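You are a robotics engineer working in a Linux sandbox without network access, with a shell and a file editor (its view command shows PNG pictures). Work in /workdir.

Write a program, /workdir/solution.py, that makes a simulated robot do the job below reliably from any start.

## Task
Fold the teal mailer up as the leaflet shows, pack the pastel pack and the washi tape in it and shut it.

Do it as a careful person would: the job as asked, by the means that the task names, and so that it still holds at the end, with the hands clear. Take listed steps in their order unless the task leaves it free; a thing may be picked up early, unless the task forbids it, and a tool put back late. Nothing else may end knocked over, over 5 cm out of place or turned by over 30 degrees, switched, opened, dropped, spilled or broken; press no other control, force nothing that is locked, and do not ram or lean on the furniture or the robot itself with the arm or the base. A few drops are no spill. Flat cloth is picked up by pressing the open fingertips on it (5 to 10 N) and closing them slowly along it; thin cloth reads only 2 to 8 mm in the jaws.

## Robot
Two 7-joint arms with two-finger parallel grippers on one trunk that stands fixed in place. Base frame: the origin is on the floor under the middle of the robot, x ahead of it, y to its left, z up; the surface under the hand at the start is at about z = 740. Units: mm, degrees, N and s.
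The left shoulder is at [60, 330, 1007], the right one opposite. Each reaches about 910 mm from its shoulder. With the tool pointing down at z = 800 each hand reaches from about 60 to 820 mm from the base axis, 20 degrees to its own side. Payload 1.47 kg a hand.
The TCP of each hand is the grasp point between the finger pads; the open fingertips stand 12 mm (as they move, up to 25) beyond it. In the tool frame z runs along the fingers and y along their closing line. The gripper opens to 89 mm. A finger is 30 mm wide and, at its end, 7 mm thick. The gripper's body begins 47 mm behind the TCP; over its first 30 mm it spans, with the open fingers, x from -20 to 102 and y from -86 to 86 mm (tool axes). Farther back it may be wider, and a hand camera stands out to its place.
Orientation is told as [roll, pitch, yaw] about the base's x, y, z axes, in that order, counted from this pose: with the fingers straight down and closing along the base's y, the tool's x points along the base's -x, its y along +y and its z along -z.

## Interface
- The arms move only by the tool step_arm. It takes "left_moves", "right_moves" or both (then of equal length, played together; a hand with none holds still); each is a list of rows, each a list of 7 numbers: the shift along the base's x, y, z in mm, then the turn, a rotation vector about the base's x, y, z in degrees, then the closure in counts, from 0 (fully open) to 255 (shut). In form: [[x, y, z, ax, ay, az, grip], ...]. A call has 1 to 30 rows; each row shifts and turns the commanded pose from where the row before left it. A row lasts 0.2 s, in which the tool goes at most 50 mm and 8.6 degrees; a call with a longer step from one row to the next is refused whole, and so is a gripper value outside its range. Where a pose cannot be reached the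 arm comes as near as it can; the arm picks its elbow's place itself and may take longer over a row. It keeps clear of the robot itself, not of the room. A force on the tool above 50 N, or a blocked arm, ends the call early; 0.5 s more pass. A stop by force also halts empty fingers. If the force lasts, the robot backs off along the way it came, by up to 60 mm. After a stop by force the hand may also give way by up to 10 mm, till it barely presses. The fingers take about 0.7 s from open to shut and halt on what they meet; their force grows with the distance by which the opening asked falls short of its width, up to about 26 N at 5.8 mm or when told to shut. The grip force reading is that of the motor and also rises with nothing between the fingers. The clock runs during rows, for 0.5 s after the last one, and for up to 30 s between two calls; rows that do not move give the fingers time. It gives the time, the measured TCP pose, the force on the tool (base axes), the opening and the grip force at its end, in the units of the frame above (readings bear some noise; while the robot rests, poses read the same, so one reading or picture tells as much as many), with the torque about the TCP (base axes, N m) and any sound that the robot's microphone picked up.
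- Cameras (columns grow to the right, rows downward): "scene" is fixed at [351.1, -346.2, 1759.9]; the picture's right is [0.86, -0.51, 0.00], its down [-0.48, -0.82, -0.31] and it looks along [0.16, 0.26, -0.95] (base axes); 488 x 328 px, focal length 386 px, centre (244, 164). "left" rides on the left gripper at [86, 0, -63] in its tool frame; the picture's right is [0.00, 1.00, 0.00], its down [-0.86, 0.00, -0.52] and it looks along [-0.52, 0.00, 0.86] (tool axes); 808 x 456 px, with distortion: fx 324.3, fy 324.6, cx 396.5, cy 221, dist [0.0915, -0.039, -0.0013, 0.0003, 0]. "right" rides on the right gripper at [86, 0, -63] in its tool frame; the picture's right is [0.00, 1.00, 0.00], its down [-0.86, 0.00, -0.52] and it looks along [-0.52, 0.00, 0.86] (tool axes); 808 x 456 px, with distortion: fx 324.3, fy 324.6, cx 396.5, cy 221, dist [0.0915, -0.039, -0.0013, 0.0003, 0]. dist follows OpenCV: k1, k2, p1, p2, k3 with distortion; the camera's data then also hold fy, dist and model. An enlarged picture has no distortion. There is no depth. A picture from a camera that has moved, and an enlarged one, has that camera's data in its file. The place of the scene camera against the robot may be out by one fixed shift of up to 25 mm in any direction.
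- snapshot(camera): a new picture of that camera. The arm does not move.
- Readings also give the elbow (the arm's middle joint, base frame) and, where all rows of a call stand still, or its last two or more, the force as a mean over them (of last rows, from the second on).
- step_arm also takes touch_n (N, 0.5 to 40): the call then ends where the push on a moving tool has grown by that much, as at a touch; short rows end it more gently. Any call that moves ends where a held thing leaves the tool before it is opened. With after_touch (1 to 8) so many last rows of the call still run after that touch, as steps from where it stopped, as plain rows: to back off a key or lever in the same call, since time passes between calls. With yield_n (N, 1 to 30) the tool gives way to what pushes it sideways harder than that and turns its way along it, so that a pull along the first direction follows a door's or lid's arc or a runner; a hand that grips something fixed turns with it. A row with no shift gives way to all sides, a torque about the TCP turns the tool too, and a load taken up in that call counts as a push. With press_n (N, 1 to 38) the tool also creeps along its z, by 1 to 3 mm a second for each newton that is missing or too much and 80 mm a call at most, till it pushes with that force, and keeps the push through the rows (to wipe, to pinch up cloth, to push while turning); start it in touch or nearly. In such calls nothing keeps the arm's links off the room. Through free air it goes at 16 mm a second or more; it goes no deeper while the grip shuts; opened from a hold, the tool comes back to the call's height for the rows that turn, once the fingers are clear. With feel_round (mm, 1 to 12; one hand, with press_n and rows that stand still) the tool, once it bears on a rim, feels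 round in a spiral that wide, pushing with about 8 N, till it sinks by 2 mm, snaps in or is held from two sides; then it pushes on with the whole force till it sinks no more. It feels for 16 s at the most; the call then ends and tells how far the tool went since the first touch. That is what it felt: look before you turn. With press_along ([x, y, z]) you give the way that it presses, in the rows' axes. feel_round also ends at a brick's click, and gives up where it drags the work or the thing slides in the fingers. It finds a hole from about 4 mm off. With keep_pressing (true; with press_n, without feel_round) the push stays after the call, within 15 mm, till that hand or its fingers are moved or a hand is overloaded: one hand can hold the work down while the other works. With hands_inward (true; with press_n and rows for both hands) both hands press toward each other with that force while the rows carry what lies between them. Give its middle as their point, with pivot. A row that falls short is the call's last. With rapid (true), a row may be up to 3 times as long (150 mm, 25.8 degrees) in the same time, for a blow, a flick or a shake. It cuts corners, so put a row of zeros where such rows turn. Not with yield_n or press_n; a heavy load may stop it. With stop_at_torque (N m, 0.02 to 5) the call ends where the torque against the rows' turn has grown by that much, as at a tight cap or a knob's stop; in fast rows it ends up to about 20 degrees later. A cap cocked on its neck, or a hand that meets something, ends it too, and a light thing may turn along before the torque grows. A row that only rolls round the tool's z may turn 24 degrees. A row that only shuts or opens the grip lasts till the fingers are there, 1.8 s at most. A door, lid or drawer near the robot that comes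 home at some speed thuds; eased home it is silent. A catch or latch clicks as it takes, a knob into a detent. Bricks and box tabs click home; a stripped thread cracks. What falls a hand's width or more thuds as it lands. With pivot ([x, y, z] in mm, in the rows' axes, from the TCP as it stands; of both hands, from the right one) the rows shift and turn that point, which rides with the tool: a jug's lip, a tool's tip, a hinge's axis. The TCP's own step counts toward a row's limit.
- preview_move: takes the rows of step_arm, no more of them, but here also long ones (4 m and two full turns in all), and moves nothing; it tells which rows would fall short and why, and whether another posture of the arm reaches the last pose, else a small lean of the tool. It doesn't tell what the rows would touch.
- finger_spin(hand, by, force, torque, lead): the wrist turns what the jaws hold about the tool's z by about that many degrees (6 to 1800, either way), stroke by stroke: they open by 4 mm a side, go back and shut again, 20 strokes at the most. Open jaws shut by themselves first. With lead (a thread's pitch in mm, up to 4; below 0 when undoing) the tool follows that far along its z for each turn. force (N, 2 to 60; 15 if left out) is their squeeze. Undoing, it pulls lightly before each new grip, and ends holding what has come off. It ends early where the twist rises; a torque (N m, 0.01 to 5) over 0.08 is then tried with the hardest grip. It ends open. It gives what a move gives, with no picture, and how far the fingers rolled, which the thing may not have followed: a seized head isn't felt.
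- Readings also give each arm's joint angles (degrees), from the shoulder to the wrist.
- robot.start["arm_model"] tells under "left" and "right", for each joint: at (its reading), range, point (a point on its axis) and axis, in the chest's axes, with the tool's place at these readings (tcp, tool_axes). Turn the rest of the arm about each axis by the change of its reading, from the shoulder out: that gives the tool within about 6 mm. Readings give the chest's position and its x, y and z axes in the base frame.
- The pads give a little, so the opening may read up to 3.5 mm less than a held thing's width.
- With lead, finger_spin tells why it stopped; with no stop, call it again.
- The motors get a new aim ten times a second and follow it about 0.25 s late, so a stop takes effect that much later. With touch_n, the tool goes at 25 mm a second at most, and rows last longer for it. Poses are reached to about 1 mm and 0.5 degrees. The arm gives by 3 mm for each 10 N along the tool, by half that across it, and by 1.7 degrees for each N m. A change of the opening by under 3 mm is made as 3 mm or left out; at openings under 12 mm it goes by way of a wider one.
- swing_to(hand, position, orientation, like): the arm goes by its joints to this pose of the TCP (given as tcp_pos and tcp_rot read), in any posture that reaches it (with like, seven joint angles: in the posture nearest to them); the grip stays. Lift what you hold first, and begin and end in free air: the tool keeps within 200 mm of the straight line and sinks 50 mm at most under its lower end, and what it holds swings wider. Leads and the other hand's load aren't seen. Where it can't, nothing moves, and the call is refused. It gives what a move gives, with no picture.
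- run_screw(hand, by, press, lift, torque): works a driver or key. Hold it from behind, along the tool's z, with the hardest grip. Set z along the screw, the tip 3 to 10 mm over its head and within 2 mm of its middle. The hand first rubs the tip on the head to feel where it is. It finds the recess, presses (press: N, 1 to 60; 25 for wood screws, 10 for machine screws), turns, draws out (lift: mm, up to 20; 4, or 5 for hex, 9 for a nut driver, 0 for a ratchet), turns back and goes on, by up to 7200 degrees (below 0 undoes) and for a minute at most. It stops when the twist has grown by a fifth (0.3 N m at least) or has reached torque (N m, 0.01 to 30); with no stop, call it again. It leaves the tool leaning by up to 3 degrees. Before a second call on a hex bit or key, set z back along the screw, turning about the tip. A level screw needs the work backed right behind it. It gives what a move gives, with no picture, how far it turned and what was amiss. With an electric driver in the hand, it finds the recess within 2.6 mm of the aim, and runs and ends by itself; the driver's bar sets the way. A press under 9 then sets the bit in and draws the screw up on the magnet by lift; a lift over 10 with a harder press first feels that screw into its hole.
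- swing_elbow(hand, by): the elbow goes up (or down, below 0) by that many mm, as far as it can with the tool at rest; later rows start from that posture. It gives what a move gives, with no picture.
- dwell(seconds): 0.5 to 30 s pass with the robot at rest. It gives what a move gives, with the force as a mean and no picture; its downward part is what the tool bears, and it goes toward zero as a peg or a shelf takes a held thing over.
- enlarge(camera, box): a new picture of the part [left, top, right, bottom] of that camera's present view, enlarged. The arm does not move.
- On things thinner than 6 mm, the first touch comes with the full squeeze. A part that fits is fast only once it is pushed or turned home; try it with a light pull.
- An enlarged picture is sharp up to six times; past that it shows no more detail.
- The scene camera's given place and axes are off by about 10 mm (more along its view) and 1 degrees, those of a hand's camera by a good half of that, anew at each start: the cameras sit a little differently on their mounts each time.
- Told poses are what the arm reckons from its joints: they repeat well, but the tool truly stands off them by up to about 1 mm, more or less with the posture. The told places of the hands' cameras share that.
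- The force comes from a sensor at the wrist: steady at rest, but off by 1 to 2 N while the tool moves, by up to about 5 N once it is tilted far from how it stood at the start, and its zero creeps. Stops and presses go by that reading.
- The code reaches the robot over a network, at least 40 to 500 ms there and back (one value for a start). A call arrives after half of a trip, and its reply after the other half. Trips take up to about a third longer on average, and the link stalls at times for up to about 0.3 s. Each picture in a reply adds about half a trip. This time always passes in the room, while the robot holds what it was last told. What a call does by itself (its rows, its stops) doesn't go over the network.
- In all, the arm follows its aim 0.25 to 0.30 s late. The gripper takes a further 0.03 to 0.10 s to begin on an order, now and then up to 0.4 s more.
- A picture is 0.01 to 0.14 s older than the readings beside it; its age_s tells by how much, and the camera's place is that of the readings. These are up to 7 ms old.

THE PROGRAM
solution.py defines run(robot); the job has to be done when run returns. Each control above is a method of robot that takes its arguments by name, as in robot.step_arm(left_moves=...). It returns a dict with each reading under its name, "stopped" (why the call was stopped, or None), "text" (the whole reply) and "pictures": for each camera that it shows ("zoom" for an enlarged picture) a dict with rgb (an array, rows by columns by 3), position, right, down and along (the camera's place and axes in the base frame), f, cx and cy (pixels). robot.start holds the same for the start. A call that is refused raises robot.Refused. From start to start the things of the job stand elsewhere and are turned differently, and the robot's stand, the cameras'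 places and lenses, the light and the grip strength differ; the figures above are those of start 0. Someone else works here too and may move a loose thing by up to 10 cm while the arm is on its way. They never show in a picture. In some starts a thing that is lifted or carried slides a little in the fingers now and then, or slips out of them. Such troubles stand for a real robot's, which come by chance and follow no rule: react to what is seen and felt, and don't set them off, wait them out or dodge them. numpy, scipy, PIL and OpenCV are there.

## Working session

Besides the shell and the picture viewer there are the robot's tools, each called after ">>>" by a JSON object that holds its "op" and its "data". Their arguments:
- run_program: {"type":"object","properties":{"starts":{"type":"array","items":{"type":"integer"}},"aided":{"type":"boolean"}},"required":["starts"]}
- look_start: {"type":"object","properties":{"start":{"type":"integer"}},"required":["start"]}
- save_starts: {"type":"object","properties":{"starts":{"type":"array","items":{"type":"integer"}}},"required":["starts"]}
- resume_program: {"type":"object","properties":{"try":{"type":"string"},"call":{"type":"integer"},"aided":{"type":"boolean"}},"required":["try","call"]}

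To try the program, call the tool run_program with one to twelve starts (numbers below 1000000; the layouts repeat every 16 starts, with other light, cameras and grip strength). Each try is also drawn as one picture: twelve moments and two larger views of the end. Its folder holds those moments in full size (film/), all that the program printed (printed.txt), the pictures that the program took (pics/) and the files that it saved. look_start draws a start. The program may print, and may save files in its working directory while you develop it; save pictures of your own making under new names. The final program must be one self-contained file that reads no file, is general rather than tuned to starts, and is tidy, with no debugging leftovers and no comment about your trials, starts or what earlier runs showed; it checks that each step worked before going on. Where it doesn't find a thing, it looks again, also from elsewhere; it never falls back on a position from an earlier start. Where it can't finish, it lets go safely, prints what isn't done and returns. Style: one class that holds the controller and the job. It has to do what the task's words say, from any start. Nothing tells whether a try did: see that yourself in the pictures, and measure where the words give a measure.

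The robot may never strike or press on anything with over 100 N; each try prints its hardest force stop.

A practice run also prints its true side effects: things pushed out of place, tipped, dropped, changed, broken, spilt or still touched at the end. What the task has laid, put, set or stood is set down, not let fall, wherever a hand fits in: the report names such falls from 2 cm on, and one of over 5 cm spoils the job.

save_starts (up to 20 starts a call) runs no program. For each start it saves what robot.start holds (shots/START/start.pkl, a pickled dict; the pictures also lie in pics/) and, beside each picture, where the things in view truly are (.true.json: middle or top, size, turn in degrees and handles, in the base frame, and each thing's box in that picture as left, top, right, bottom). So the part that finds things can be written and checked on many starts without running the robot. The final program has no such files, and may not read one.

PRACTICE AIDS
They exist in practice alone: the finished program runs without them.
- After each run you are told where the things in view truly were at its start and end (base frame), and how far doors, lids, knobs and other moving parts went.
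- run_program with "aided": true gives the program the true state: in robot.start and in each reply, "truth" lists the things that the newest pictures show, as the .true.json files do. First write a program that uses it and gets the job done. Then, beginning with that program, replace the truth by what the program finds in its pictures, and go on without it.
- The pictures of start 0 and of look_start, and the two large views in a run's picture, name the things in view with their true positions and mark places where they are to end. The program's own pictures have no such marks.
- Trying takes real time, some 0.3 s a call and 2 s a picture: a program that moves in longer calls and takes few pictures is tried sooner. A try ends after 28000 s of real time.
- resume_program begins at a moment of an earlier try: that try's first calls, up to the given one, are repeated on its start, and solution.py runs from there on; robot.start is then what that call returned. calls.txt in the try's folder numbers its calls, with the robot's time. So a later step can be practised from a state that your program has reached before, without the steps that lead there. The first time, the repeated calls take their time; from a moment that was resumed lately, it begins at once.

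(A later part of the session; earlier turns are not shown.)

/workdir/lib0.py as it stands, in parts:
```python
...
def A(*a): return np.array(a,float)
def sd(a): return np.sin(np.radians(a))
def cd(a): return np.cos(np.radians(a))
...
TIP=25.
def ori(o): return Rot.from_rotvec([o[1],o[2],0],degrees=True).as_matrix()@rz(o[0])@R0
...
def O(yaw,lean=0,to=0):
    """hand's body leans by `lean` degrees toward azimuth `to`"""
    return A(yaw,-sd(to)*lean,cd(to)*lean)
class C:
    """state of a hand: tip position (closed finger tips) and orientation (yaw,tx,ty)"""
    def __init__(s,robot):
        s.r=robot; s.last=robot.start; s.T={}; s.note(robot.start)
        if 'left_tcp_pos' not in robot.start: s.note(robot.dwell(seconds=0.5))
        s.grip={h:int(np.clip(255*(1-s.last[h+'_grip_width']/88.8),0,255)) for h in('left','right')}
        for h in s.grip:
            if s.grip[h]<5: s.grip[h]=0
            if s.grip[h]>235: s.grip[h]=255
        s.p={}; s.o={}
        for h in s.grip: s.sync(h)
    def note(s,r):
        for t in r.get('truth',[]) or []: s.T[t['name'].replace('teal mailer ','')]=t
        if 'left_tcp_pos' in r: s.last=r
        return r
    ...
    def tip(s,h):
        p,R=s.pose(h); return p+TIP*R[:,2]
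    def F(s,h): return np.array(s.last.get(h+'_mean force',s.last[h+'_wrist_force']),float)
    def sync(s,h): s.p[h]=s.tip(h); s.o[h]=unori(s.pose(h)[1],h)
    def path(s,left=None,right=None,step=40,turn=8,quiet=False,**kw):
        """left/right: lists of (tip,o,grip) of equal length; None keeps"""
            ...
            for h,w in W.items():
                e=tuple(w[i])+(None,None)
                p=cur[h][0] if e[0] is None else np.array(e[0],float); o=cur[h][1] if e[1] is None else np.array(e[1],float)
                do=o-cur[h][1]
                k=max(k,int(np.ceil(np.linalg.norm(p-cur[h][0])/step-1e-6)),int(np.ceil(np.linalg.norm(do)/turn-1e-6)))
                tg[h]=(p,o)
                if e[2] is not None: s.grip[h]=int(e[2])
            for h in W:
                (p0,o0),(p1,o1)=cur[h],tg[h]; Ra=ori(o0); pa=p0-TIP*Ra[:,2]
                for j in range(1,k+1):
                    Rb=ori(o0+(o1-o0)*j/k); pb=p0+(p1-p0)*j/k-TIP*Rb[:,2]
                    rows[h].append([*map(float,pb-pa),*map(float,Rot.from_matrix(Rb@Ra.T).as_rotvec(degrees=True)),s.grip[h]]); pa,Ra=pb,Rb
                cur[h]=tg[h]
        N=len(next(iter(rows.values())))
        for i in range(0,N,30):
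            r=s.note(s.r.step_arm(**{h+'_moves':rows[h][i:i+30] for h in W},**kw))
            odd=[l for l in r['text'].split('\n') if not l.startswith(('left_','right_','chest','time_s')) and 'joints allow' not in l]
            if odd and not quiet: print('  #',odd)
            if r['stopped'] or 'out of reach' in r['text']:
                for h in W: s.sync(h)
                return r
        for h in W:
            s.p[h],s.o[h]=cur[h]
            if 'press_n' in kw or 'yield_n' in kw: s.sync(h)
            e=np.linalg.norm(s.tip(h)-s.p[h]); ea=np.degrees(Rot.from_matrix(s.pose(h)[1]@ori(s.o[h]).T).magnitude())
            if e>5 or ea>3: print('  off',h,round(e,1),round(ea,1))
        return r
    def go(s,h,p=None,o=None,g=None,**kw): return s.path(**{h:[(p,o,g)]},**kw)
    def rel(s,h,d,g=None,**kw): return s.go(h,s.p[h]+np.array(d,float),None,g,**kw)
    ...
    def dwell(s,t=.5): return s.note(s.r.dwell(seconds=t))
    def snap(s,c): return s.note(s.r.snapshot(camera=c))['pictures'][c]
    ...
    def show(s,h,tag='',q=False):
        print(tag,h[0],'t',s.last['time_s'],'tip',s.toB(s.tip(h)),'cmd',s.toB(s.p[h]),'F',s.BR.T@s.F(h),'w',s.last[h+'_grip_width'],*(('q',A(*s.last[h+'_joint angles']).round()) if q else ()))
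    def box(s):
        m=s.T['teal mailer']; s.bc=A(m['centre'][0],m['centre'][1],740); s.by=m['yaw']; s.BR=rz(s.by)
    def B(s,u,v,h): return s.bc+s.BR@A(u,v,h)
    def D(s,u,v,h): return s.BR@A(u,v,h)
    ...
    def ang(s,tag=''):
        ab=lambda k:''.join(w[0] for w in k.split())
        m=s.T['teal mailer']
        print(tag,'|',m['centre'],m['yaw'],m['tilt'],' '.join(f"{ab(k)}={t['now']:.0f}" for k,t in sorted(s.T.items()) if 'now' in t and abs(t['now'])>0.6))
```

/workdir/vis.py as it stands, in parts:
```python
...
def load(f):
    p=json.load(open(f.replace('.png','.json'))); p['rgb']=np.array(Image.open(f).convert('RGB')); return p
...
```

>>> {"op": "run_program", "data": {"starts": [5], "aided": true}}

```text
start 5: the program ran to its end; ended at 23 s after 20 calls; force stops 0; side effects: swap box is still touched; picture: runs/007_start5/film.png
truly, at the start (base frame, mm): teal mailer middle [448.0, 31.0, 741.0], turned -101.0 degrees; pastel pack middle [506.0, 360.0, 749.0], turned -175.0 degrees; teal mailer inside top [452.0, 30.0, 743.0], turned -101.0 degrees; washi tape middle [466.0, -290.0, 749.0], turned -58.0 degrees; teal mailer right wall top middle [417.0, -131.0, 741.0], turned to 0.0 degrees (shut 90.0, open 0.0); teal mailer right inner wall middle [411.0, -165.0, 741.0], turned to 0.0 degrees (shut 90.0, open 0.0); teal mailer right outer wall middle [424.0, -97.0, 741.0], turned to 0.0 degrees (shut 90.0, open 0.0); teal mailer left front ear middle [381.0, 168.0, 741.0], turned to -0.0 degrees (shut 90.0, open 0.0); teal mailer left wall top middle [479.0, 193.0, 741.0], turned to 0.0 degrees (shut 90.0, open 0.0); teal mailer left inner wall middle [486.0, 226.0, 741.0], turned to 0.0 degrees (shut 90.0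, open 0.0); teal mailer left outer wall middle [473.0, 158.0, 741.0], turned to 0.0 degrees (shut 90.0, open 0.0); teal mailer right back ear middle [515.0, -107.0, 741.0], turned to 0.0 degrees (shut 90.0, open 0.0); teal mailer right front ear middle [335.0, -72.0, 741.0], turned to -0.0 degrees (shut 90.0, open 0.0); teal mailer left back ear middle [561.0, 133.0, 741.0], turned to 0.0 degrees (shut 90.0, open 0.0); teal mailer front wall middle [357.0, 48.0, 741.0], turned to 0.0 degrees (shut 90.0, open 0.0); teal mailer right lid wing middle [609.0, -113.0, 741.0], turned to 0.0 degrees (shut 90.0, open 0.0)
truly, at the end (base frame, mm): teal mailer middle [449.0, 30.0, 741.0], turned -101.0 degrees; pastel pack middle [506.0, 360.0, 749.0], turned -175.0 degrees; teal mailer inside top [453.0, 29.0, 743.0], turned -101.0 degrees; washi tape middle [466.0, -290.0, 749.0], turned -58.0 degrees; teal mailer right inner wall middle [411.0, -166.0, 742.0], turned to -0.0 degrees (shut 90.0, open 0.0); teal mailer right wall top middle [418.0, -132.0, 742.0], turned to -0.0 degrees (shut 90.0, open 0.0); teal mailer left outer wall middle [474.0, 158.0, 741.0], turned to 0.0 degrees (shut 90.0, open 0.0); teal mailer front wall middle [358.0, 48.0, 742.0], turned to 0.0 degrees (shut 90.0, open 0.0); teal mailer back wall middle [541.0, 12.0, 741.0], turned to 0.0 degrees (shut 90.0, open 0.0); teal mailer right outer wall middle [425.0, -98.0, 742.0], turned to 0.0 degrees (shut 90.0, open 0.0); teal mailer left front ear middle [382.0, 168.0, 742.0], turned to 0.0 degrees (shut 90.0, open 0.0); teal mailer left back ear middle [562.0, 133.0, 742.0], turned to 0.0 degrees (shut 90.0, open 0.0); teal mailer left wall top middle [480.0, 192.0, 742.0], turned to -0.0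 degrees (shut 90.0, open 0.0); teal mailer right front ear middle [336.0, -73.0, 742.0], turned to -0.0 degrees (shut 90.0, open 0.0); teal mailer right back ear middle [516.0, -108.0, 742.0], turned to 0.0 degrees (shut 90.0, open 0.0); teal mailer left inner wall middle [487.0, 226.0, 742.0], turned to -0.0 degrees (shut 90.0, open 0.0)
truly, parts that move: teal mailer right wall top turns from 90 (shut) to 0 (open) degrees: 0 at the start, 0 to 0 on the way, -0 at the end; teal mailer right inner wall turns from 90 (shut) to 0 (open) degrees: 0 at the start, 0 to 0 on the way, -0 at the end; teal mailer right outer wall turns from 90 (shut) to 0 (open) degrees: 0 at the start, 0 to 0 on the way, 0 at the end; teal mailer left front ear turns from 90 (shut) to 0 (open) degrees: -0 at the start, -0 to -0 on the way, 0 at the end; teal mailer left wall top turns from 90 (shut) to 0 (open) degrees: 0 at the start, 0 to 0 on the way, -0 at the end; teal mailer left inner wall turns from 90 (shut) to 0 (open) degrees: 0 at the start, 0 to 0 on the way, -0 at the end; teal mailer left outer wall turns from 90 (shut) to 0 (open) degrees: 0 at the start, 0 to 0 on the way, 0 at the end; teal mailer right back ear turns from 90 (shut) to 0 (open) degrees: 0 at the start, 0 to 0 on the way, 0 at the end
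  # ["stopped in row 9 (left hand): the force on the tool changed by as much as was asked; the commanded pose now lies on the row's line, as far along as the tool got"]
touch l t 5.0 tip [-40.2  -0.1   2.6] cmd [-40.2  -0.1   2.6] F [-0.5 -0.4  1.2] w 0.0 q [ 38.  20.  -5. 128.   3.  32. -70.]
press l t 6.6 tip [-40.1   0.9   2.4] cmd [-40.1   0.9   2.4] F [-1.9 -4.  10.8] w 0.0
  # ["stopped in row 13 (right hand): the force on the tool changed by as much as was asked; the commanded pose now lies on the row's line, as far along as the tool got"]
touch r t 9.7 tip [244.7  -0.8  -0.1] cmd [244.7  -0.8  -0.1] F [-0.2  0.1  0.5] w 0.0 q [  83.   11.  -60.  151.   22.   25. -166.]
dwell r t 10.7 tip [244.5   0.2  -0.3] cmd [244.7  -0.8  -0.1] F [0.  0.  0.3] w 0.0
up r t 11.5 tip [244.7  -0.4   1.1] cmd [244.7  -0.8   0.9] F [-0.1 -0.2  0.1] w 0.0
  # ["stopped in row 11 (right hand): the force on the tool changed by as much as was asked; the commanded pose now lies on the row's line, as far along as the tool got"]
edge r t 14.2 tip [234.9   0.1   1.7] cmd [234.9   0.1   1.7] F [-0.6 -1.7  4.8] w 0.0
 | [449.0, 30.0, 741.0] -101.0 0 
 r t 15.2 tip [236.2   0.5   3.5] cmd [234.9   0.1   4.7] F [-0.  -0.3  0.2] w 0.0
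 | [449.0, 30.0, 741.0] -101.0 0 
 r t 16.0 tip [236.3  -0.1   6.2] cmd [234.7   0.1   7.7] F [-0.1 -0.   0.1] w 0.0
 | [449.0, 30.0, 741.0] -101.0 0 
 r t 16.8 tip [236.3  -0.3   9.6] cmd [234.3   0.1  10.7] F [-0.6 -0.3  0.2] w 0.0
 | [449.0, 30.0, 741.0] -101.0 0 
 r t 17.6 tip [234.6  -0.   12.5] cmd [233.7   0.1  13.7] F [-0.   0.1  0. ] w 0.0
 | [449.0, 30.0, 741.0] -101.0 0 
 r t 18.4 tip [235.   -0.5  15.2] cmd [232.9   0.1  16.7] F [-0.2 -0.4 -0.1] w 0.0
 | [449.0, 30.0, 741.0] -101.0 0 
 r t 19.2 tip [233.3   0.   18.7] cmd [231.9   0.1  19.7] F [-0.2 -0.2  0.2] w 0.0
 | [449.0, 30.0, 741.0] -101.0 0 
 r t 20.0 tip [231.9   0.4  21.2] cmd [230.7   0.1  22.7] F [-0.1 -0.   0.3] w 0.0
 | [449.0, 30.0, 741.0] -101.0 0 
 r t 20.8 tip [231.2  -0.2  24.2] cmd [229.3   0.1  25.7] F [ 0.1 -0.1  0.1] w 0.0
 | [449.0, 30.0, 741.0] -101.0 0 
 r t 21.7 tip [229.    0.1  27.6] cmd [227.7   0.1  28.7] F [-0.3 -0.1  0.1] w 0.0
 | [449.0, 30.0, 741.0] -101.0 0 
 r t 22.5 tip [227.3  -0.4  30.8] cmd [225.9   0.1  31.7] F [-0.  -0.3  0.2] w 0.0
 | [449.0, 30.0, 741.0] -101.0 0 
 | [449.0, 30.0, 741.0] -101.0 0 
 | [449.0, 30.0, 741.0] -101.0 0
```

```bash
cd /workdir; head -c 1500 runs/007_start5/printed.txt
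```

```text
  # ["stopped in row 9 (left hand): the force on the tool changed by as much as was asked; the commanded pose now lies on the row's line, as far along as the tool got"]
touch l t 5.0 tip [-40.2  -0.1   2.6] cmd [-40.2  -0.1   2.6] F [-0.5 -0.4  1.2] w 0.0 q [ 38.  20.  -5. 128.   3.  32. -70.]
press l t 6.6 tip [-40.1   0.9   2.4] cmd [-40.1   0.9   2.4] F [-1.9 -4.  10.8] w 0.0
  # ["stopped in row 13 (right hand): the force on the tool changed by as much as was asked; the commanded pose now lies on the row's line, as far along as the tool got"]
touch r t 9.7 tip [244.7  -0.8  -0.1] cmd [244.7  -0.8  -0.1] F [-0.2  0.1  0.5] w 0.0 q [  83.   11.  -60.  151.   22.   25. -166.]
dwell r t 10.7 tip [244.5   0.2  -0.3] cmd [244.7  -0.8  -0.1] F [0.  0.  0.3] w 0.0
up r t 11.5 tip [244.7  -0.4   1.1] cmd [244.7  -0.8   0.9] F [-0.1 -0.2  0.1] w 0.0
  # ["stopped in row 11 (right hand): the force on the tool changed by as much as was asked; the commanded pose now lies on the row's line, as far along as the tool got"]
edge r t 14.2 tip [234.9   0.1   1.7] cmd [234.9   0.1   1.7] F [-0.6 -1.7  4.8] w 0.0
 | [449.0, 30.0, 741.0] -101.0 0 
 r t 15.2 tip [236.2   0.5   3.5] cmd [234.9   0.1   4.7] F [-0.  -0.3  0.2] w 0.0
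 | [449.0, 30.0, 741.0] -101.0 0 
 r t 16.0 tip [236.3  -0.1   6.2] cmd [234.7   0.1   7.7] F [-0.1 -0.   0.1] w 0.0
 | [449.0, 30.0, 741.0] -101.0 0 
 r t 16.8 tip [236.3  -0.3   9.6] cmd [234.3   0.1  10.7] F [-0.6 -0.3  0.2] w 0.0
 | [449.0, 30.0, 741.0] -101.0 0 
 
```

```bash
cd /workdir; python3 - <<'E'
s=open('lib0.py').read()
s=s.replace("class C:",'''def reach(w):
    y=35.465-(88.8-w)/2
    return 12.4+np.sqrt(55.**2-y*y)-42.04
def counts(w): return int(round(np.clip(255*(1-w/88.8),0,255)))
class C:''')
s=s.replace("s.p={}; s.o={}","s.p={}; s.o={}; s.pt={h:A(0,0,TIP) for h in s.grip}")
s=s.replace("return p+TIP*R[:,2]","return p+R@s.pt[h]")
s=s.replace("pa=p0-TIP*Ra[:,2]","pa=p0-Ra@s.pt[h]").replace("-TIP*Rb[:,2]","-Rb@s.pt[h]")
s=s.replace("    def go(s,h","""    def point(s,h,pt):
        pt=np.array(pt,float); s.p[h]=s.p[h]+ori(s.o[h])@(pt-s.pt[h]); s.pt[h]=pt
    def go(s,h""")
s=s.replace("if odd and not quiet: print('  #',odd)","odd=[l[:60] if 'as much as was asked' in l else l for l in odd]\n            if odd and not quiet: print('  #',odd)")
open('lib0.py','w').write(s)
E
cat > e2.py <<'E'
def run(robot):
    c=C(robot); c.box()
    w=40
    c.point('right',(0,-w/2,reach(w)))
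    c.path(left=[(c.B(-40,0,30),O(c.by+180),255)],right=[(c.B(240,0,30),O(c.by+90,8,c.by),counts(w))])
    r=c.rel('left',(0,0,-40),touch_n=3,step=4); c.show('left','touch',1)
    r=c.path(left=[(None,)]*5,press_n=12,keep_pressing=True);  c.show('left','press')
    r=c.rel('right',(0,0,-40),touch_n=2,step=3); c.show('right','touch',1)
    c.dwell(); c.show('right','dwell')
    r=c.rel('right',c.D(-15,0,0),touch_n=4,step=1); c.show('right','edge')
    c.snap('right'); c.ang()
    for k in range(10):
        c.rel('right',c.D(-0.5-0.2*k,0,3)); c.show('right'); c.ang()
    c.snap('right'); c.ang()
    c.snap('scene'); c.ang()
E
cat lib0.py e2.py > solution.py
```

```text
(no output)
```

>>> {"op": "run_program", "data": {"starts": [5], "aided": true}}

```text
start 5: the program ran to its end; ended at 21 s after 19 calls; force stops 0; side effects: swap box is still touched; picture: runs/008_start5/film.png
truly, at the start (base frame, mm): teal mailer middle [448.0, 31.0, 741.0], turned -101.0 degrees; pastel pack middle [506.0, 360.0, 749.0], turned -175.0 degrees; teal mailer inside top [452.0, 30.0, 743.0], turned -101.0 degrees; washi tape middle [466.0, -290.0, 749.0], turned -58.0 degrees; teal mailer right wall top middle [417.0, -131.0, 741.0], turned to 0.0 degrees (shut 90.0, open 0.0); teal mailer right inner wall middle [411.0, -165.0, 741.0], turned to 0.0 degrees (shut 90.0, open 0.0); teal mailer right outer wall middle [424.0, -97.0, 741.0], turned to 0.0 degrees (shut 90.0, open 0.0); teal mailer left front ear middle [381.0, 168.0, 741.0], turned to -0.0 degrees (shut 90.0, open 0.0); teal mailer left wall top middle [479.0, 193.0, 741.0], turned to 0.0 degrees (shut 90.0, open 0.0); teal mailer left inner wall middle [486.0, 226.0, 741.0], turned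 to 0.0 degrees (shut 90.0, open 0.0); teal mailer left outer wall middle [473.0, 158.0, 741.0], turned to 0.0 degrees (shut 90.0, open 0.0); teal mailer right back ear middle [515.0, -107.0, 741.0], turned to 0.0 degrees (shut 90.0, open 0.0); teal mailer right front ear middle [335.0, -72.0, 741.0], turned to -0.0 degrees (shut 90.0, open 0.0); teal mailer left back ear middle [561.0, 133.0, 741.0], turned to 0.0 degrees (shut 90.0, open 0.0); teal mailer front wall middle [357.0, 48.0, 741.0], turned to 0.0 degrees (shut 90.0, open 0.0); teal mailer right lid wing middle [609.0, -113.0, 741.0], turned to 0.0 degrees (shut 90.0, open 0.0)
truly, at the end (base frame, mm): teal mailer middle [449.0, 30.0, 741.0], turned -101.0 degrees; pastel pack middle [506.0, 360.0, 749.0], turned -175.0 degrees; teal mailer inside top [453.0, 29.0, 743.0], turned -101.0 degrees; washi tape middle [466.0, -290.0, 749.0], turned -58.0 degrees; teal mailer right inner wall middle [411.0, -165.0, 741.0], turned to -0.0 degrees (shut 90.0, open 0.0); teal mailer right wall top middle [418.0, -132.0, 741.0], turned to -0.0 degrees (shut 90.0, open 0.0); teal mailer right outer wall middle [424.0, -97.0, 741.0], turned to 0.0 degrees (shut 90.0, open 0.0); teal mailer left outer wall middle [474.0, 158.0, 741.0], turned to 0.0 degrees (shut 90.0, open 0.0); teal mailer front wall middle [358.0, 48.0, 742.0], turned to 0.0 degrees (shut 90.0, open 0.0); teal mailer back wall middle [540.0, 13.0, 741.0], turned to 0.0 degrees (shut 90.0, open 0.0); teal mailer left front ear middle [382.0, 168.0, 742.0], turned to 0.0 degrees (shut 90.0, open 0.0); teal mailer left back ear middle [562.0, 133.0, 742.0], turned to 0.0 degrees (shut 90.0, open 0.0); teal mailer left wall top middle [480.0, 192.0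, 742.0], turned to -0.0 degrees (shut 90.0, open 0.0); teal mailer right front ear middle [336.0, -73.0, 742.0], turned to 0.0 degrees (shut 90.0, open 0.0); teal mailer right back ear middle [516.0, -107.0, 742.0], turned to 0.0 degrees (shut 90.0, open 0.0); teal mailer left inner wall middle [487.0, 226.0, 742.0], turned to -0.0 degrees (shut 90.0, open 0.0)
truly, parts that move: teal mailer right wall top turns from 90 (shut) to 0 (open) degrees: 0 at the start, 0 to 0 on the way, -0 at the end; teal mailer right inner wall turns from 90 (shut) to 0 (open) degrees: 0 at the start, 0 to 0 on the way, -0 at the end; teal mailer right outer wall turns from 90 (shut) to 0 (open) degrees: 0 at the start, 0 to 0 on the way, 0 at the end; teal mailer left front ear turns from 90 (shut) to 0 (open) degrees: -0 at the start, -0 to -0 on the way, 0 at the end; teal mailer left wall top turns from 90 (shut) to 0 (open) degrees: 0 at the start, 0 to 0 on the way, -0 at the end; teal mailer left inner wall turns from 90 (shut) to 0 (open) degrees: 0 at the start, 0 to 0 on the way, -0 at the end; teal mailer left outer wall turns from 90 (shut) to 0 (open) degrees: 0 at the start, 0 to 0 on the way, 0 at the end; teal mailer right back ear turns from 90 (shut) to 0 (open) degrees: 0 at the start, 0 to 0 on the way, 0 at the end
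  # ['stopped in row 9 (left hand): the force on the tool changed ']
touch l t 5.1 tip [-39.8   0.1   2.6] cmd [-39.8   0.1   2.6] F [-0.4 -0.2  1. ] w 0.0 q [ 39.  20.  -5. 128.   3.  32. -70.]
press l t 6.7 tip [-39.6   0.7   2.4] cmd [-39.6   0.7   2.4] F [-2.  -3.9 11. ] w 0.0
  # ['stopped in row 12 (right hand): the force on the tool change']
touch r t 9.7 tip [240.6   0.    0.7] cmd [240.6   0.    0.7] F [-0.2 -0.   1.2] w 39.6 q [ 130.  -13. -115.  152.  -15.   19. -140.]
dwell r t 10.8 tip [240.6  -0.1   0.6] cmd [240.6   0.    0.7] F [-0.   0.3  1. ] w 39.6
  # ['stopped in row 7 (right hand): the force on the tool changed']
edge r t 12.8 tip [235.1  -0.1   0.5] cmd [235.1  -0.1   0.5] F [-0.1 -0.3  0.4] w 39.6
 | [449.0, 30.0, 741.0] -101.0 0 
 r t 13.7 tip [234.8   0.6   3.1] cmd [234.6  -0.1   3.5] F [-0.3 -0.2  0.1] w 39.6
 | [449.0, 30.0, 741.0] -101.0 0 
 r t 14.6 tip [233.6  -0.1   6.7] cmd [233.9  -0.1   6.5] F [-0.2 -0.2  0. ] w 39.6
 | [449.0, 30.0, 741.0] -101.0 0 
 r t 15.4 tip [232.8   0.6   9.2] cmd [233.   -0.1   9.5] F [-0.2 -0.5  0.2] w 39.6
 | [449.0, 30.0, 741.0] -101.0 0 
 r t 16.2 tip [232.    0.   12.6] cmd [231.9  -0.1  12.5] F [-0.3 -0.4 -0.2] w 39.6
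 | [449.0, 30.0, 741.0] -101.0 0 
 r t 17.0 tip [230.9   0.6  15.7] cmd [230.6  -0.1  15.5] F [-0.2 -0.  -0.2] w 39.6
 | [449.0, 30.0, 741.0] -101.0 0 
 r t 17.8 tip [229.2   0.5  18.4] cmd [229.1  -0.1  18.5] F [-0.1 -0.1  0.3] w 39.6
 | [449.0, 30.0, 741.0] -101.0 0 
 r t 18.6 tip [227.6   0.8  21.3] cmd [227.4  -0.1  21.5] F [ 0.1 -0.1  0.2] w 39.6
 | [449.0, 30.0, 741.0] -101.0 0 
 r t 19.4 tip [225.6  -0.   24. ] cmd [225.5  -0.1  24.5] F [-0.1 -0.4  0. ] w 39.6
 | [449.0, 30.0, 741.0] -101.0 0 
 r t 20.2 tip [223.1  -0.2  27.6] cmd [223.4  -0.1  27.5] F [-0.1 -0.1  0.1] w 39.6
 | [449.0, 30.0, 741.0] -101.0 0 
 r t 21.0 tip [220.7   0.5  30. ] cmd [221.1  -0.1  30.5] F [ 0.  -0.1  0. ] w 39.6
 | [449.0, 30.0, 741.0] -101.0 0 
 | [449.0, 30.0, 741.0] -101.0 0 
 | [449.0, 30.0, 741.0] -101.0 0
```

```bash
cd /workdir; cat > e2.py <<'E'
def run(robot):
    c=C(robot); c.box()
    w=40
    c.point('right',(0,-w/2,reach(w)))
    c.path(left=[(c.B(-40,0,30),O(c.by+180),255)],right=[(c.B(236,0,30),O(c.by+90,8,c.by),counts(w))])
    r=c.rel('left',(0,0,-40),touch_n=3,step=4); c.show('left','touch',1)
    r=c.path(left=[(None,)]*5,press_n=15,keep_pressing=True);  c.show('left','press')
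    r=c.rel('right',(0,0,-40),touch_n=2,step=3); c.show('right','touch',1)
    c.dwell(); c.show('right','dwell')
    c.rel('right',(0,0,.3))
    for k in range(9):
        c.rel('right',c.D(-1,0,0)); c.show('right')
        if (c.BR.T@c.F('right'))[0]>4: break
    c.snap('right'); c.ang()
    for k in range(10):
        c.rel('right',c.D(-0.2-0.1*k,0,3)); c.show('right'); c.ang()
    c.snap('right'); c.ang()
    c.snap('scene'); c.ang()
E
cat lib0.py e2.py > solution.py
```

```text
(no output)
```

>>> {"op": "run_program", "data": {"starts": [5], "aided": true}}

```text
start 5: the program ran to its end; ended at 27 s after 27 calls; force stops 0; side effects: swap box is still touched; swap box right inner is still touched; picture: runs/009_start5/film.png
truly, at the start (base frame, mm): teal mailer middle [448.0, 31.0, 741.0], turned -101.0 degrees; pastel pack middle [506.0, 360.0, 749.0], turned -175.0 degrees; teal mailer inside top [452.0, 30.0, 743.0], turned -101.0 degrees; washi tape middle [466.0, -290.0, 749.0], turned -58.0 degrees; teal mailer right wall top middle [417.0, -131.0, 741.0], turned to 0.0 degrees (shut 90.0, open 0.0); teal mailer right inner wall middle [411.0, -165.0, 741.0], turned to 0.0 degrees (shut 90.0, open 0.0); teal mailer right outer wall middle [424.0, -97.0, 741.0], turned to 0.0 degrees (shut 90.0, open 0.0); teal mailer left front ear middle [381.0, 168.0, 741.0], turned to -0.0 degrees (shut 90.0, open 0.0); teal mailer left wall top middle [479.0, 193.0, 741.0], turned to 0.0 degrees (shut 90.0, open 0.0); teal mailer left inner wall middle [486.0, 226.0, 741.0], turned to 0.0 degrees (shut 90.0, open 0.0); teal mailer left outer wall middle [473.0, 158.0, 741.0], turned to 0.0 degrees (shut 90.0, open 0.0); teal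 mailer right back ear middle [515.0, -107.0, 741.0], turned to 0.0 degrees (shut 90.0, open 0.0); teal mailer right front ear middle [335.0, -72.0, 741.0], turned to -0.0 degrees (shut 90.0, open 0.0); teal mailer left back ear middle [561.0, 133.0, 741.0], turned to 0.0 degrees (shut 90.0, open 0.0); teal mailer front wall middle [357.0, 48.0, 741.0], turned to 0.0 degrees (shut 90.0, open 0.0); teal mailer right lid wing middle [609.0, -113.0, 741.0], turned to 0.0 degrees (shut 90.0, open 0.0)
truly, at the end (base frame, mm): teal mailer middle [450.0, 30.0, 741.0], turned -101.0 degrees; pastel pack middle [506.0, 360.0, 749.0], turned -175.0 degrees; teal mailer inside top [453.0, 29.0, 743.0], turned -101.0 degrees; washi tape middle [466.0, -290.0, 749.0], turned -58.0 degrees; teal mailer right inner wall middle [413.0, -163.0, 759.0], turned to 9.5 degrees (shut 90.0, open 0.0); teal mailer right wall top middle [419.0, -132.0, 746.0], turned to 9.8 degrees (shut 90.0, open 0.0); teal mailer right outer wall middle [425.0, -98.0, 744.0], turned to 3.7 degrees (shut 90.0, open 0.0); teal mailer left outer wall middle [474.0, 158.0, 742.0], turned to 0.0 degrees (shut 90.0, open 0.0); teal mailer front wall middle [358.0, 48.0, 742.0], turned to 0.0 degrees (shut 90.0, open 0.0); teal mailer back wall middle [541.0, 13.0, 741.0], turned to 0.0 degrees (shut 90.0, open 0.0); teal mailer left back ear middle [563.0, 133.0, 742.0], turned to 0.0 degrees (shut 90.0, open 0.0); teal mailer left front ear middle [382.0, 168.0, 742.0], turned to 0.0 degrees (shut 90.0, open 0.0); teal mailer left wall top middle [481.0, 192.0, 742.0], turned to -0.0 degrees (shut 90.0, open 0.0); teal mailer right front ear middle [336.0, -73.0, 742.0], turned to 0.0 degrees (shut 90.0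, open 0.0); teal mailer right back ear middle [517.0, -107.0, 742.0], turned to 0.0 degrees (shut 90.0, open 0.0); teal mailer left inner wall middle [487.0, 226.0, 742.0], turned to -0.0 degrees (shut 90.0, open 0.0)
truly, parts that move: teal mailer right wall top turns from 90 (shut) to 0 (open) degrees: 0 at the start, 0 to 9.8 on the way, 9.8 at the end; teal mailer right inner wall turns from 90 (shut) to 0 (open) degrees: 0 at the start, 0 to 9.5 on the way, 9.5 at the end; teal mailer right outer wall turns from 90 (shut) to 0 (open) degrees: 0 at the start, 0 to 3.7 on the way, 3.7 at the end; teal mailer left front ear turns from 90 (shut) to 0 (open) degrees: -0 at the start, -0 to -0 on the way, 0 at the end; teal mailer left wall top turns from 90 (shut) to 0 (open) degrees: 0 at the start, 0 to 0 on the way, -0 at the end; teal mailer left inner wall turns from 90 (shut) to 0 (open) degrees: 0 at the start, 0 to 0 on the way, -0 at the end; teal mailer left outer wall turns from 90 (shut) to 0 (open) degrees: 0 at the start, 0 to 0 on the way, 0 at the end; teal mailer right back ear turns from 90 (shut) to 0 (open) degrees: 0 at the start, 0 to 0 on the way, 0 at the end
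 cmd [-39.6   1.9   2.1] F [-2.1 -4.6 13.2] w 0.0
  # ['stopped in row 12 (right hand): the force on the tool change']
touch r t 9.6 tip [236.   -0.5   0.8] cmd [236.   -0.5   0.8] F [-0.3 -0.1  0.4] w 39.6 q [ 132.  -14. -116.  152.  -16.   20. -139.]
dwell r t 10.7 tip [236.   -0.6   0.8] cmd [236.   -0.5   0.8] F [-0.3 -0.2  0.3] w 39.6
 r t 12.3 tip [235.1  -1.1   0.7] cmd [235.   -0.5   1.1] F [-0.2 -0.1  0. ] w 39.6
 r t 13.1 tip [233.9  -0.5   1. ] cmd [234.   -0.5   1.1] F [-0.3 -0.1  0.1] w 39.6
 r t 13.9 tip [232.8  -1.1   1.2] cmd [233.   -0.5   1.1] F [-0.3 -0.2  0.4] w 39.6
 r t 14.7 tip [232.9  -1.    1.3] cmd [232.   -0.5   1.1] F [-0.2 -0.1  0.3] w 39.6
 r t 15.5 tip [231.8  -0.2   1.4] cmd [231.   -0.5   1.1] F [-0.1 -0.5  0.3] w 39.6
 r t 16.5 tip [230.3  -0.7   0.7] cmd [230.   -0.5   1.1] F [ 1.6 -1.1  0.3] w 40.0
 r t 17.3 tip [230.2  -0.6   0.8] cmd [229.   -0.5   1.1] F [ 2.1 -1.1 -0.1] w 40.0
 r t 18.1 tip [229.9  -0.5   0.8] cmd [228.   -0.5   1.1] F [ 4.7 -0.7 -0.2] w 40.3
 | [449.0, 30.0, 741.0] -101.0 0 
 r t 19.0 tip [229.8  -0.4   3.8] cmd [227.8  -0.5   4.1] F [ 4.4  1.  -0.1] w 40.3
 | [449.0, 30.0, 741.0] -101.0 0 riw=1 row=1 rwt=1
 r t 19.8 tip [229.6  -0.4   7.2] cmd [227.5  -0.5   7.1] F [ 4.4 -1.   0.4] w 40.3
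 | [449.0, 30.0, 741.0] -101.0 0 riw=2 row=1 rwt=2
 r t 20.6 tip [229.3  -0.1  10.2] cmd [227.1  -0.5  10.1] F [ 4.7 -1.1  0.6] w 40.3
 | [449.0, 30.0, 741.0] -101.0 0 riw=3 row=2 rwt=3
 r t 21.4 tip [228.5  -0.5  13.1] cmd [226.6  -0.5  13.1] F [ 3.8 -0.1  0.6] w 40.3
 | [449.0, 30.0, 741.0] -101.0 0 riw=3 row=2 rwt=3
 r t 22.2 tip [228.2  -0.3  16.2] cmd [226.   -0.5  16.1] F [4.2 0.4 0.8] w 40.3
 | [449.0, 30.0, 741.0] -101.0 0 riw=4 row=3 rwt=4
 r t 23.1 tip [227.3  -0.2  19.5] cmd [225.3  -0.5  19.1] F [4.7 0.5 1.5] w 40.3
 | [449.0, 30.0, 741.0] -101.0 0 riw=5 row=3 rwt=6
 r t 23.9 tip [227.   -0.3  21.2] cmd [224.5  -0.5  22.1] F [ 6.1 -0.2  0.9] w 40.7
 | [449.0, 30.0, 741.0] -101.0 0 riw=6 row=3 rwt=6
 r t 24.7 tip [225.7  -0.2  24.4] cmd [223.6  -0.5  25.1] F [ 5.1 -0.2  0.7] w 40.7
 | [449.0, 30.0, 741.0] -101.0 0 riw=8 row=3 rwt=8
 r t 25.5 tip [225.   -0.4  27.3] cmd [222.6  -0.5  28.1] F [ 5.1 -0.4  0.7] w 40.7
 | [449.0, 30.0, 741.0] -101.0 0 riw=9 row=3 rwt=9
 r t 26.3 tip [224.   -0.4  30.1] cmd [221.5  -0.5  31.1] F [ 5.4 -0.6  1.3] w 40.7
 | [450.0, 30.0, 741.0] -101.0 0 riw=10 row=4 rwt=10
 | [450.0, 30.0, 741.0] -101.0 0 riw=10 row=4 rwt=10
 | [450.0, 30.0, 741.0] -101.0 0 riw=10 row=4 rwt=10
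```

```bash
cd /workdir; cat >> lib0.py <<'E'
    def hold(s,h,p,o,n=15):
        s.point(h,(0,0,TIP)); s.go(h,np.array(p)+A(0,0,12),o,255)
        s.rel(h,(0,0,-25),touch_n=3,step=4,quiet=True)
        s.path(**{h:[(None,)]*5},press_n=n,keep_pressing=True)
    def catch(s,h,out,n=4.):
        """hand stands outside the edge, over the table; feel the table, then press the edge"""
        s.rel(h,(0,0,-25),touch_n=2,step=3,quiet=True); s.rel(h,A(0,0,.3)-out*3)
        for k in range(14):
            s.rel(h,-out)
            if s.F(h)@out>n: return True
        return False
E
cat > e3.py <<'E'
def run(robot):
    c=C(robot); c.box()
    w=60; L=63.5; u=50
    c.point('right',(0,-w/2,reach(w)))
    out=c.D(0,-1,0)
    c.path(left=[(c.B(-70,30,60),O(c.by+270),255)],right=[(c.B(u,-133,12),O(c.by,8,c.by-90),counts(w))])
    c.hold('left',c.B(-70,30,3),O(c.by+270,15,c.by+180)); c.show('left',q=1)
    print(c.catch('right',out)); c.show('right',q=1)
    def at(a):
        if a<=82:
            d=min(15,max(0,a-20)*.4)
            return c.B(u,-61.5-L*cd(a)-1.5*sd(a)+d*sd(8)+2*max(0,1-a/30),1.+L*sd(a)-d*cd(8)-1.5*cd(a)+1.5)
        return c.B(u,-61.5-48*cd(a)-1.5*sd(a),1.5+48*sd(a)-1.5*cd(a))
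    a0=0
    for a1 in (30,60,90,110,130,150):
        if a0>0: c.go('right',at(a0*.3))
        c.path(right=[(at(a),) for a in np.linspace(a0*.3,a1,12)]); c.dwell(.5); c.show('right',a1); c.ang('held')
        if a1==30: continue
        c.path(right=[(at(a),) for a in np.linspace(a1,max(20,a1*.3),8)]); c.ang('free')
        c.dwell(10); c.ang('10 s')
        a0=a1
    c.dwell(30); c.ang('40 s');c.dwell(30); c.ang('70 s')
    c.snap('scene')
E
cat lib0.py e3.py > solution.py
```

```text
(no output)
```

>>> {"op": "run_program", "data": {"starts": [4], "aided": true}}

```text
start 4: the program ran to its end; ended at 179 s after 49 calls; force stops 0; side effects: none; picture: runs/010_start4/film.png
truly, at the start (base frame, mm): teal mailer middle [570.0, 53.0, 741.0], turned -106.0 degrees; pastel pack middle [655.0, 358.0, 749.0], turned 105.0 degrees; teal mailer inside top [574.0, 52.0, 743.0], turned -106.0 degrees; washi tape middle [606.0, -286.0, 749.0], turned -56.0 degrees; teal mailer right inner wall middle [514.0, -138.0, 741.0], turned to 0.0 degrees (shut 90.0, open 0.0); teal mailer right wall top middle [524.0, -105.0, 741.0], turned to 0.0 degrees (shut 90.0, open 0.0); teal mailer right front ear middle [448.0, -39.0, 741.0], turned to -0.0 degrees (shut 90.0, open 0.0); teal mailer right outer wall middle [534.0, -72.0, 741.0], turned to 0.0 degrees (shut 90.0, open 0.0); teal mailer right back ear middle [624.0, -90.0, 741.0], turned to 0.0 degrees (shut 90.0, open 0.0); teal mailer front wall middle [481.0, 79.0, 741.0], turned to 0.0 degrees (shut 90.0, open 0.0); teal mailer right lid wing middle [717.0, -105.0, 741.0], turned to 0.0 degrees (shut 90.0, open 0.0); teal mailer back wall middle [660.0, 27.0, 741.0], turned to -0.0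 degrees (shut 90.0, open 0.0)
truly, at the end (base frame, mm): teal mailer middle [570.0, 53.0, 742.0], turned -106.0 degrees; pastel pack middle [655.0, 358.0, 749.0], turned 105.0 degrees; teal mailer inside top [574.0, 52.0, 743.0], turned -106.0 degrees; washi tape middle [606.0, -286.0, 749.0], turned -56.0 degrees; teal mailer front wall middle [481.0, 79.0, 742.0], turned to -0.5 degrees (shut 90.0, open 0.0); teal mailer right front ear middle [448.0, -39.0, 742.0], turned to 0.1 degrees (shut 90.0, open 0.0); teal mailer right outer wall middle [534.0, -72.0, 742.0], turned to -0.0 degrees (shut 90.0, open 0.0); teal mailer left front ear middle [517.0, 196.0, 742.0], turned to -0.0 degrees (shut 90.0, open 0.0); teal mailer right wall top middle [524.0, -105.0, 742.0], turned to -0.0 degrees (shut 90.0, open 0.0); teal mailer left outer wall middle [607.0, 178.0, 742.0], turned to -0.0 degrees (shut 90.0, open 0.0); teal mailer back wall middle [660.0, 27.0, 742.0], turned to 0.1 degrees (shut 90.0, open 0.0); teal mailer right inner wall middle [514.0, -138.0, 742.0], turned to -0.0 degrees (shut 90.0, open 0.0); teal mailer right back ear middle [624.0, -90.0, 742.0], turned to 0.0 degrees (shut 90.0, open 0.0); teal mailer left wall top middle [617.0, 211.0, 742.0], turned to -0.0 degrees (shut 90.0, open 0.0); teal mailer left back ear middle [693.0, 145.0, 742.0], turned to -0.0 degrees (shut 90.0, open 0.0); teal mailer left inner wall middle [626.0, 244.0, 742.0], turned to -0.0 degrees (shut 90.0, open 0.0)
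truly, parts that move: teal mailer right inner wall turns from 90 (shut) to 0 (open) degrees: 0 at the start, 0 to 0 on the way, -0 at the end; teal mailer right wall top turns from 90 (shut) to 0 (open) degrees: 0 at the start, 0 to 0 on the way, -0 at the end; teal mailer right front ear turns from 90 (shut) to 0 (open) degrees: -0 at the start, -0 to 0.1 on the way, 0.1 at the end; teal mailer right outer wall turns from 90 (shut) to 0 (open) degrees: 0 at the start, 0 to 0 on the way, -0 at the end; teal mailer right back ear turns from 90 (shut) to 0 (open) degrees: 0 at the start, 0 to 0 on the way, 0 at the end; teal mailer front wall turns from 90 (shut) to 0 (open) degrees: 0 at the start, -0.5 to 0 on the way, -0.5 at the end; teal mailer right lid wing turns from 90 (shut) to 0 (open) degrees: 0 at the start, 0 to 0 on the way, 0 at the end; teal mailer back wall turns from 90 (shut) to 0 (open) degrees: -0 at the start, -0 to 0.1 on the way, 0.1 at the end
  # ['left hand out of reach, approached as far as the arm can: row 9 (row 9: joint 2, 7 at its end (1 is at the shoulder); short by 4.0 mm and 1.0 degrees)']
  # ['left hand out of reach, approached as far as the arm can: row 1 (row 1: joint 2, 7 at its end (1 is at the shoulder); short by 30.0 mm and 7.0 degrees)']
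  # ['left hand out of reach, approached as far as the arm can: row 2 (row 2: joint 2, 7 at its end (1 is at the shoulder); short by 0.0 mm and 0.0 degrees)']
 l t 7.6 tip [-310.2 -214.7  187.7] cmd [-310.2 -214.7  187.7] F [-0.1 -0.1  0.1] w 0.0 q [-142. -117.   38.  124.   88.  147.  175.]
False
 r t 23.2 tip [175.9 -75.4 148.3] cmd [175.3 -75.8 148.8] F [0.1 0.2 0.2] w 60.0 q [  82.    7.  -50.  122.    4.   51. -105.]
30 r t 28.2 tip [  50.6 -116.3   28.5] cmd [  50.  -116.7   29. ] F [0.3 0.1 0.1] w 60.0
held | [570.0, 53.0, 742.0] -106.0 0 
60 r t 32.4 tip [ 50.5 -92.6  41.3] cmd [ 50.  -92.5  41.9] F [ 0.2 -0.1  0.2] w 60.0
held | [570.0, 53.0, 742.0] -106.0 0 
free | [570.0, 53.0, 742.0] -106.0 0 
10 s | [570.0, 53.0, 742.0] -106.0 0 
90 r t 50.4 tip [ 50.1 -63.2  48.6] cmd [ 50.  -63.   49.5] F [0.2 0.  0.2] w 60.0
held | [570.0, 53.0, 742.0] -106.0 0 
free | [570.0, 53.0, 742.0] -106.0 0 
10 s | [570.0, 53.0, 742.0] -106.0 0 
110 r t 68.4 tip [ 50.5 -46.9  45.8] cmd [ 50.  -46.5  47.1] F [ 0.5 -0.2  0.3] w 60.0
held | [570.0, 53.0, 742.0] -106.0 0 
free | [570.0, 53.0, 742.0] -106.0 0 
10 s | [570.0, 53.0, 742.0] -106.0 0 
130 r t 86.5 tip [ 50.6 -31.9  37.8] cmd [ 50.  -31.8  39.2] F [ 0.3 -0.2  0.2] w 60.0
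held | [570.0, 53.0, 742.0] -106.0 0 
free | [570.0, 53.0, 742.0] -106.0 0 
10 s | [570.0, 53.0, 742.0] -106.0 0 
150 r t 104.7 tip [ 50.4 -21.1  25.7] cmd [ 50.  -20.7  26.8] F [ 0.2 -0.1  0.1] w 60.0
held | [570.0, 53.0, 742.0] -106.0 0 
free | [570.0, 53.0, 742.0] -106.0 0 
10 s | [570.0, 53.0, 742.0] -106.0 0 
40 s | [570.0, 53.0, 742.0] -106.0 0 
70 s | [570.0, 53.0, 742.0] -106.0 0
```

```bash
cd /workdir; python3 -c "
import pickle
for i in range(16):
    d=pickle.load(open(f'shots/{i}/start.pkl','rb'))
    print(i,*[(d[h+'_tcp_pos'],d[h+'_tcp_rot'][2],[round(x) for x in d[h+'_joint angles']]) for h in('left','right')])
"
```

```text
0 ([441.6, 138.5, 998.9], 0.1, [40, -10, -13, 122, -2, 68, -152]) ([409.4, -215.6, 1033.5], 0.0, [79, -36, -47, 126, -26, 81, -138])
1 ([369.5, 129.4, 1083.8], 0.1, [61, -23, -22, 119, -9, 83, -139]) ([425.3, -183.1, 1050.1], 0.0, [83, -28, -49, 120, -21, 81, -139])
2 ([435.6, 269.9, 1026.6], 0.0, [56, -26, -39, 126, -16, 75, -156]) ([451.6, -101.8, 1030.5], 0.0, [30, -5, 0, 112, 0, 73, -150])
3 ([590.1, 310.3, 1011.2], 0.1, [119, -34, -98, 95, -34, 82, -154]) ([438.2, -149.7, 985.8], 0.0, [84, -18, -53, 124, -15, 67, -142])
4 ([331.2, 624.7, 1073.5], 0.0, [-56, -15, 7, 115, 2, 80, 131]) ([434.9, -158.4, 1056.0], 0.0, [86, -23, -51, 116, -18, 80, -140])
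5 ([415.0, 206.3, 1063.3], 0.1, [38, -21, -15, 121, -6, 79, -155]) ([439.7, -146.4, 1061.3], -0.3, [87, -20, -52, 113, -16, 80, -140])
6 ([446.1, 262.8, 1049.9], 0.0, [70, -28, -48, 120, -21, 80, -151]) ([565.5, -262.8, 990.9], 0.0, [-62, 34, 87, 103, -35, 78, -147])
7 ([397.0, 370.8, 1074.1], 0.0, [-41, -31, 26, 125, 13, 84, 160]) ([462.6, -17.1, 1056.9], 0.0, [29, 6, 10, 95, -1, 79, -141])
8 ([458.4, 64.0, 996.9], 0.0, [29, 1, 5, 111, 0, 68, -146]) ([403.4, -225.2, 1069.0], 0.2, [77, -36, -44, 122, -24, 87, -139])
9 ([432.0, 165.9, 1076.2], 0.1, [40, -14, -14, 114, -3, 80, -153]) ([434.9, -158.2, 1025.9], 0.3, [83, -22, -50, 120, -17, 74, -141])
10 ([428.1, 249.9, 1061.8], 0.0, [67, -29, -43, 120, -20, 82, -149]) ([378.0, -100.3, 1079.6], 0.1, [50, -17, -12, 116, -4, 81, -141])
11 ([405.1, 223.9, 1051.7], 0.1, [37, -24, -16, 125, -7, 78, -156]) ([422.5, -188.7, 1037.7], 0.1, [81, -29, -48, 122, -22, 79, -139])
12 ([382.5, 83.6, 1062.8], 0.1, [42, -14, -4, 116, -1, 78, -142]) ([377.4, -267.3, 1064.3], -0.3, [73, -46, -41, 127, -28, 90, -139])
13 ([373.6, 274.1, 1075.7], -0.1, [80, -52, -43, 125, -32, 96, -134]) ([459.8, -51.3, 1036.2], 0.1, [30, 2, 5, 104, 0, 75, -145])
14 ([453.6, 89.8, 1036.3], 0.0, [29, -3, 3, 109, 0, 74, -149]) ([438.4, -252.6, 1060.8], 0.0, [91, -44, -56, 117, -35, 91, -136])
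15 ([450.2, 203.3, 1003.5], 0.0, [34, -13, -15, 124, -4, 68, -159]) ([408.2, -218.0, 1053.6], 0.0, [78, -35, -46, 123, -25, 84, -139])
```

```bash
cd /workdir; python3 - <<'E'
s=open('lib0.py').read()
s=s.replace("""            if r['stopped'] or 'out of reach' in r['text']:""","""            if 'out of reach' in r['text']:
                for h in W: s.show(h,'FAIL',1)
                raise RuntimeError('reach')
            if r['stopped']:""")
s+='''
    def home(s):
        for h,k in(('left',1),('right',-1)):
            r=s.note(s.r.swing_to(hand=h,position=[440,k*220,1030],orientation=[0,0,k*90],like=[50,-15,-30,120,-8,75,-65]))
            s.sync(h)
'''
open('lib0.py','w').write(s)
s=open('e3.py').read()
s=s.replace("c.box()\n","c.box(); c.home(); c.show('left',q=1); c.show('right',q=1)\n")
open('e3.py','w').write(s)
E
cat lib0.py e3.py > solution.py
```

```text
(no output)
```

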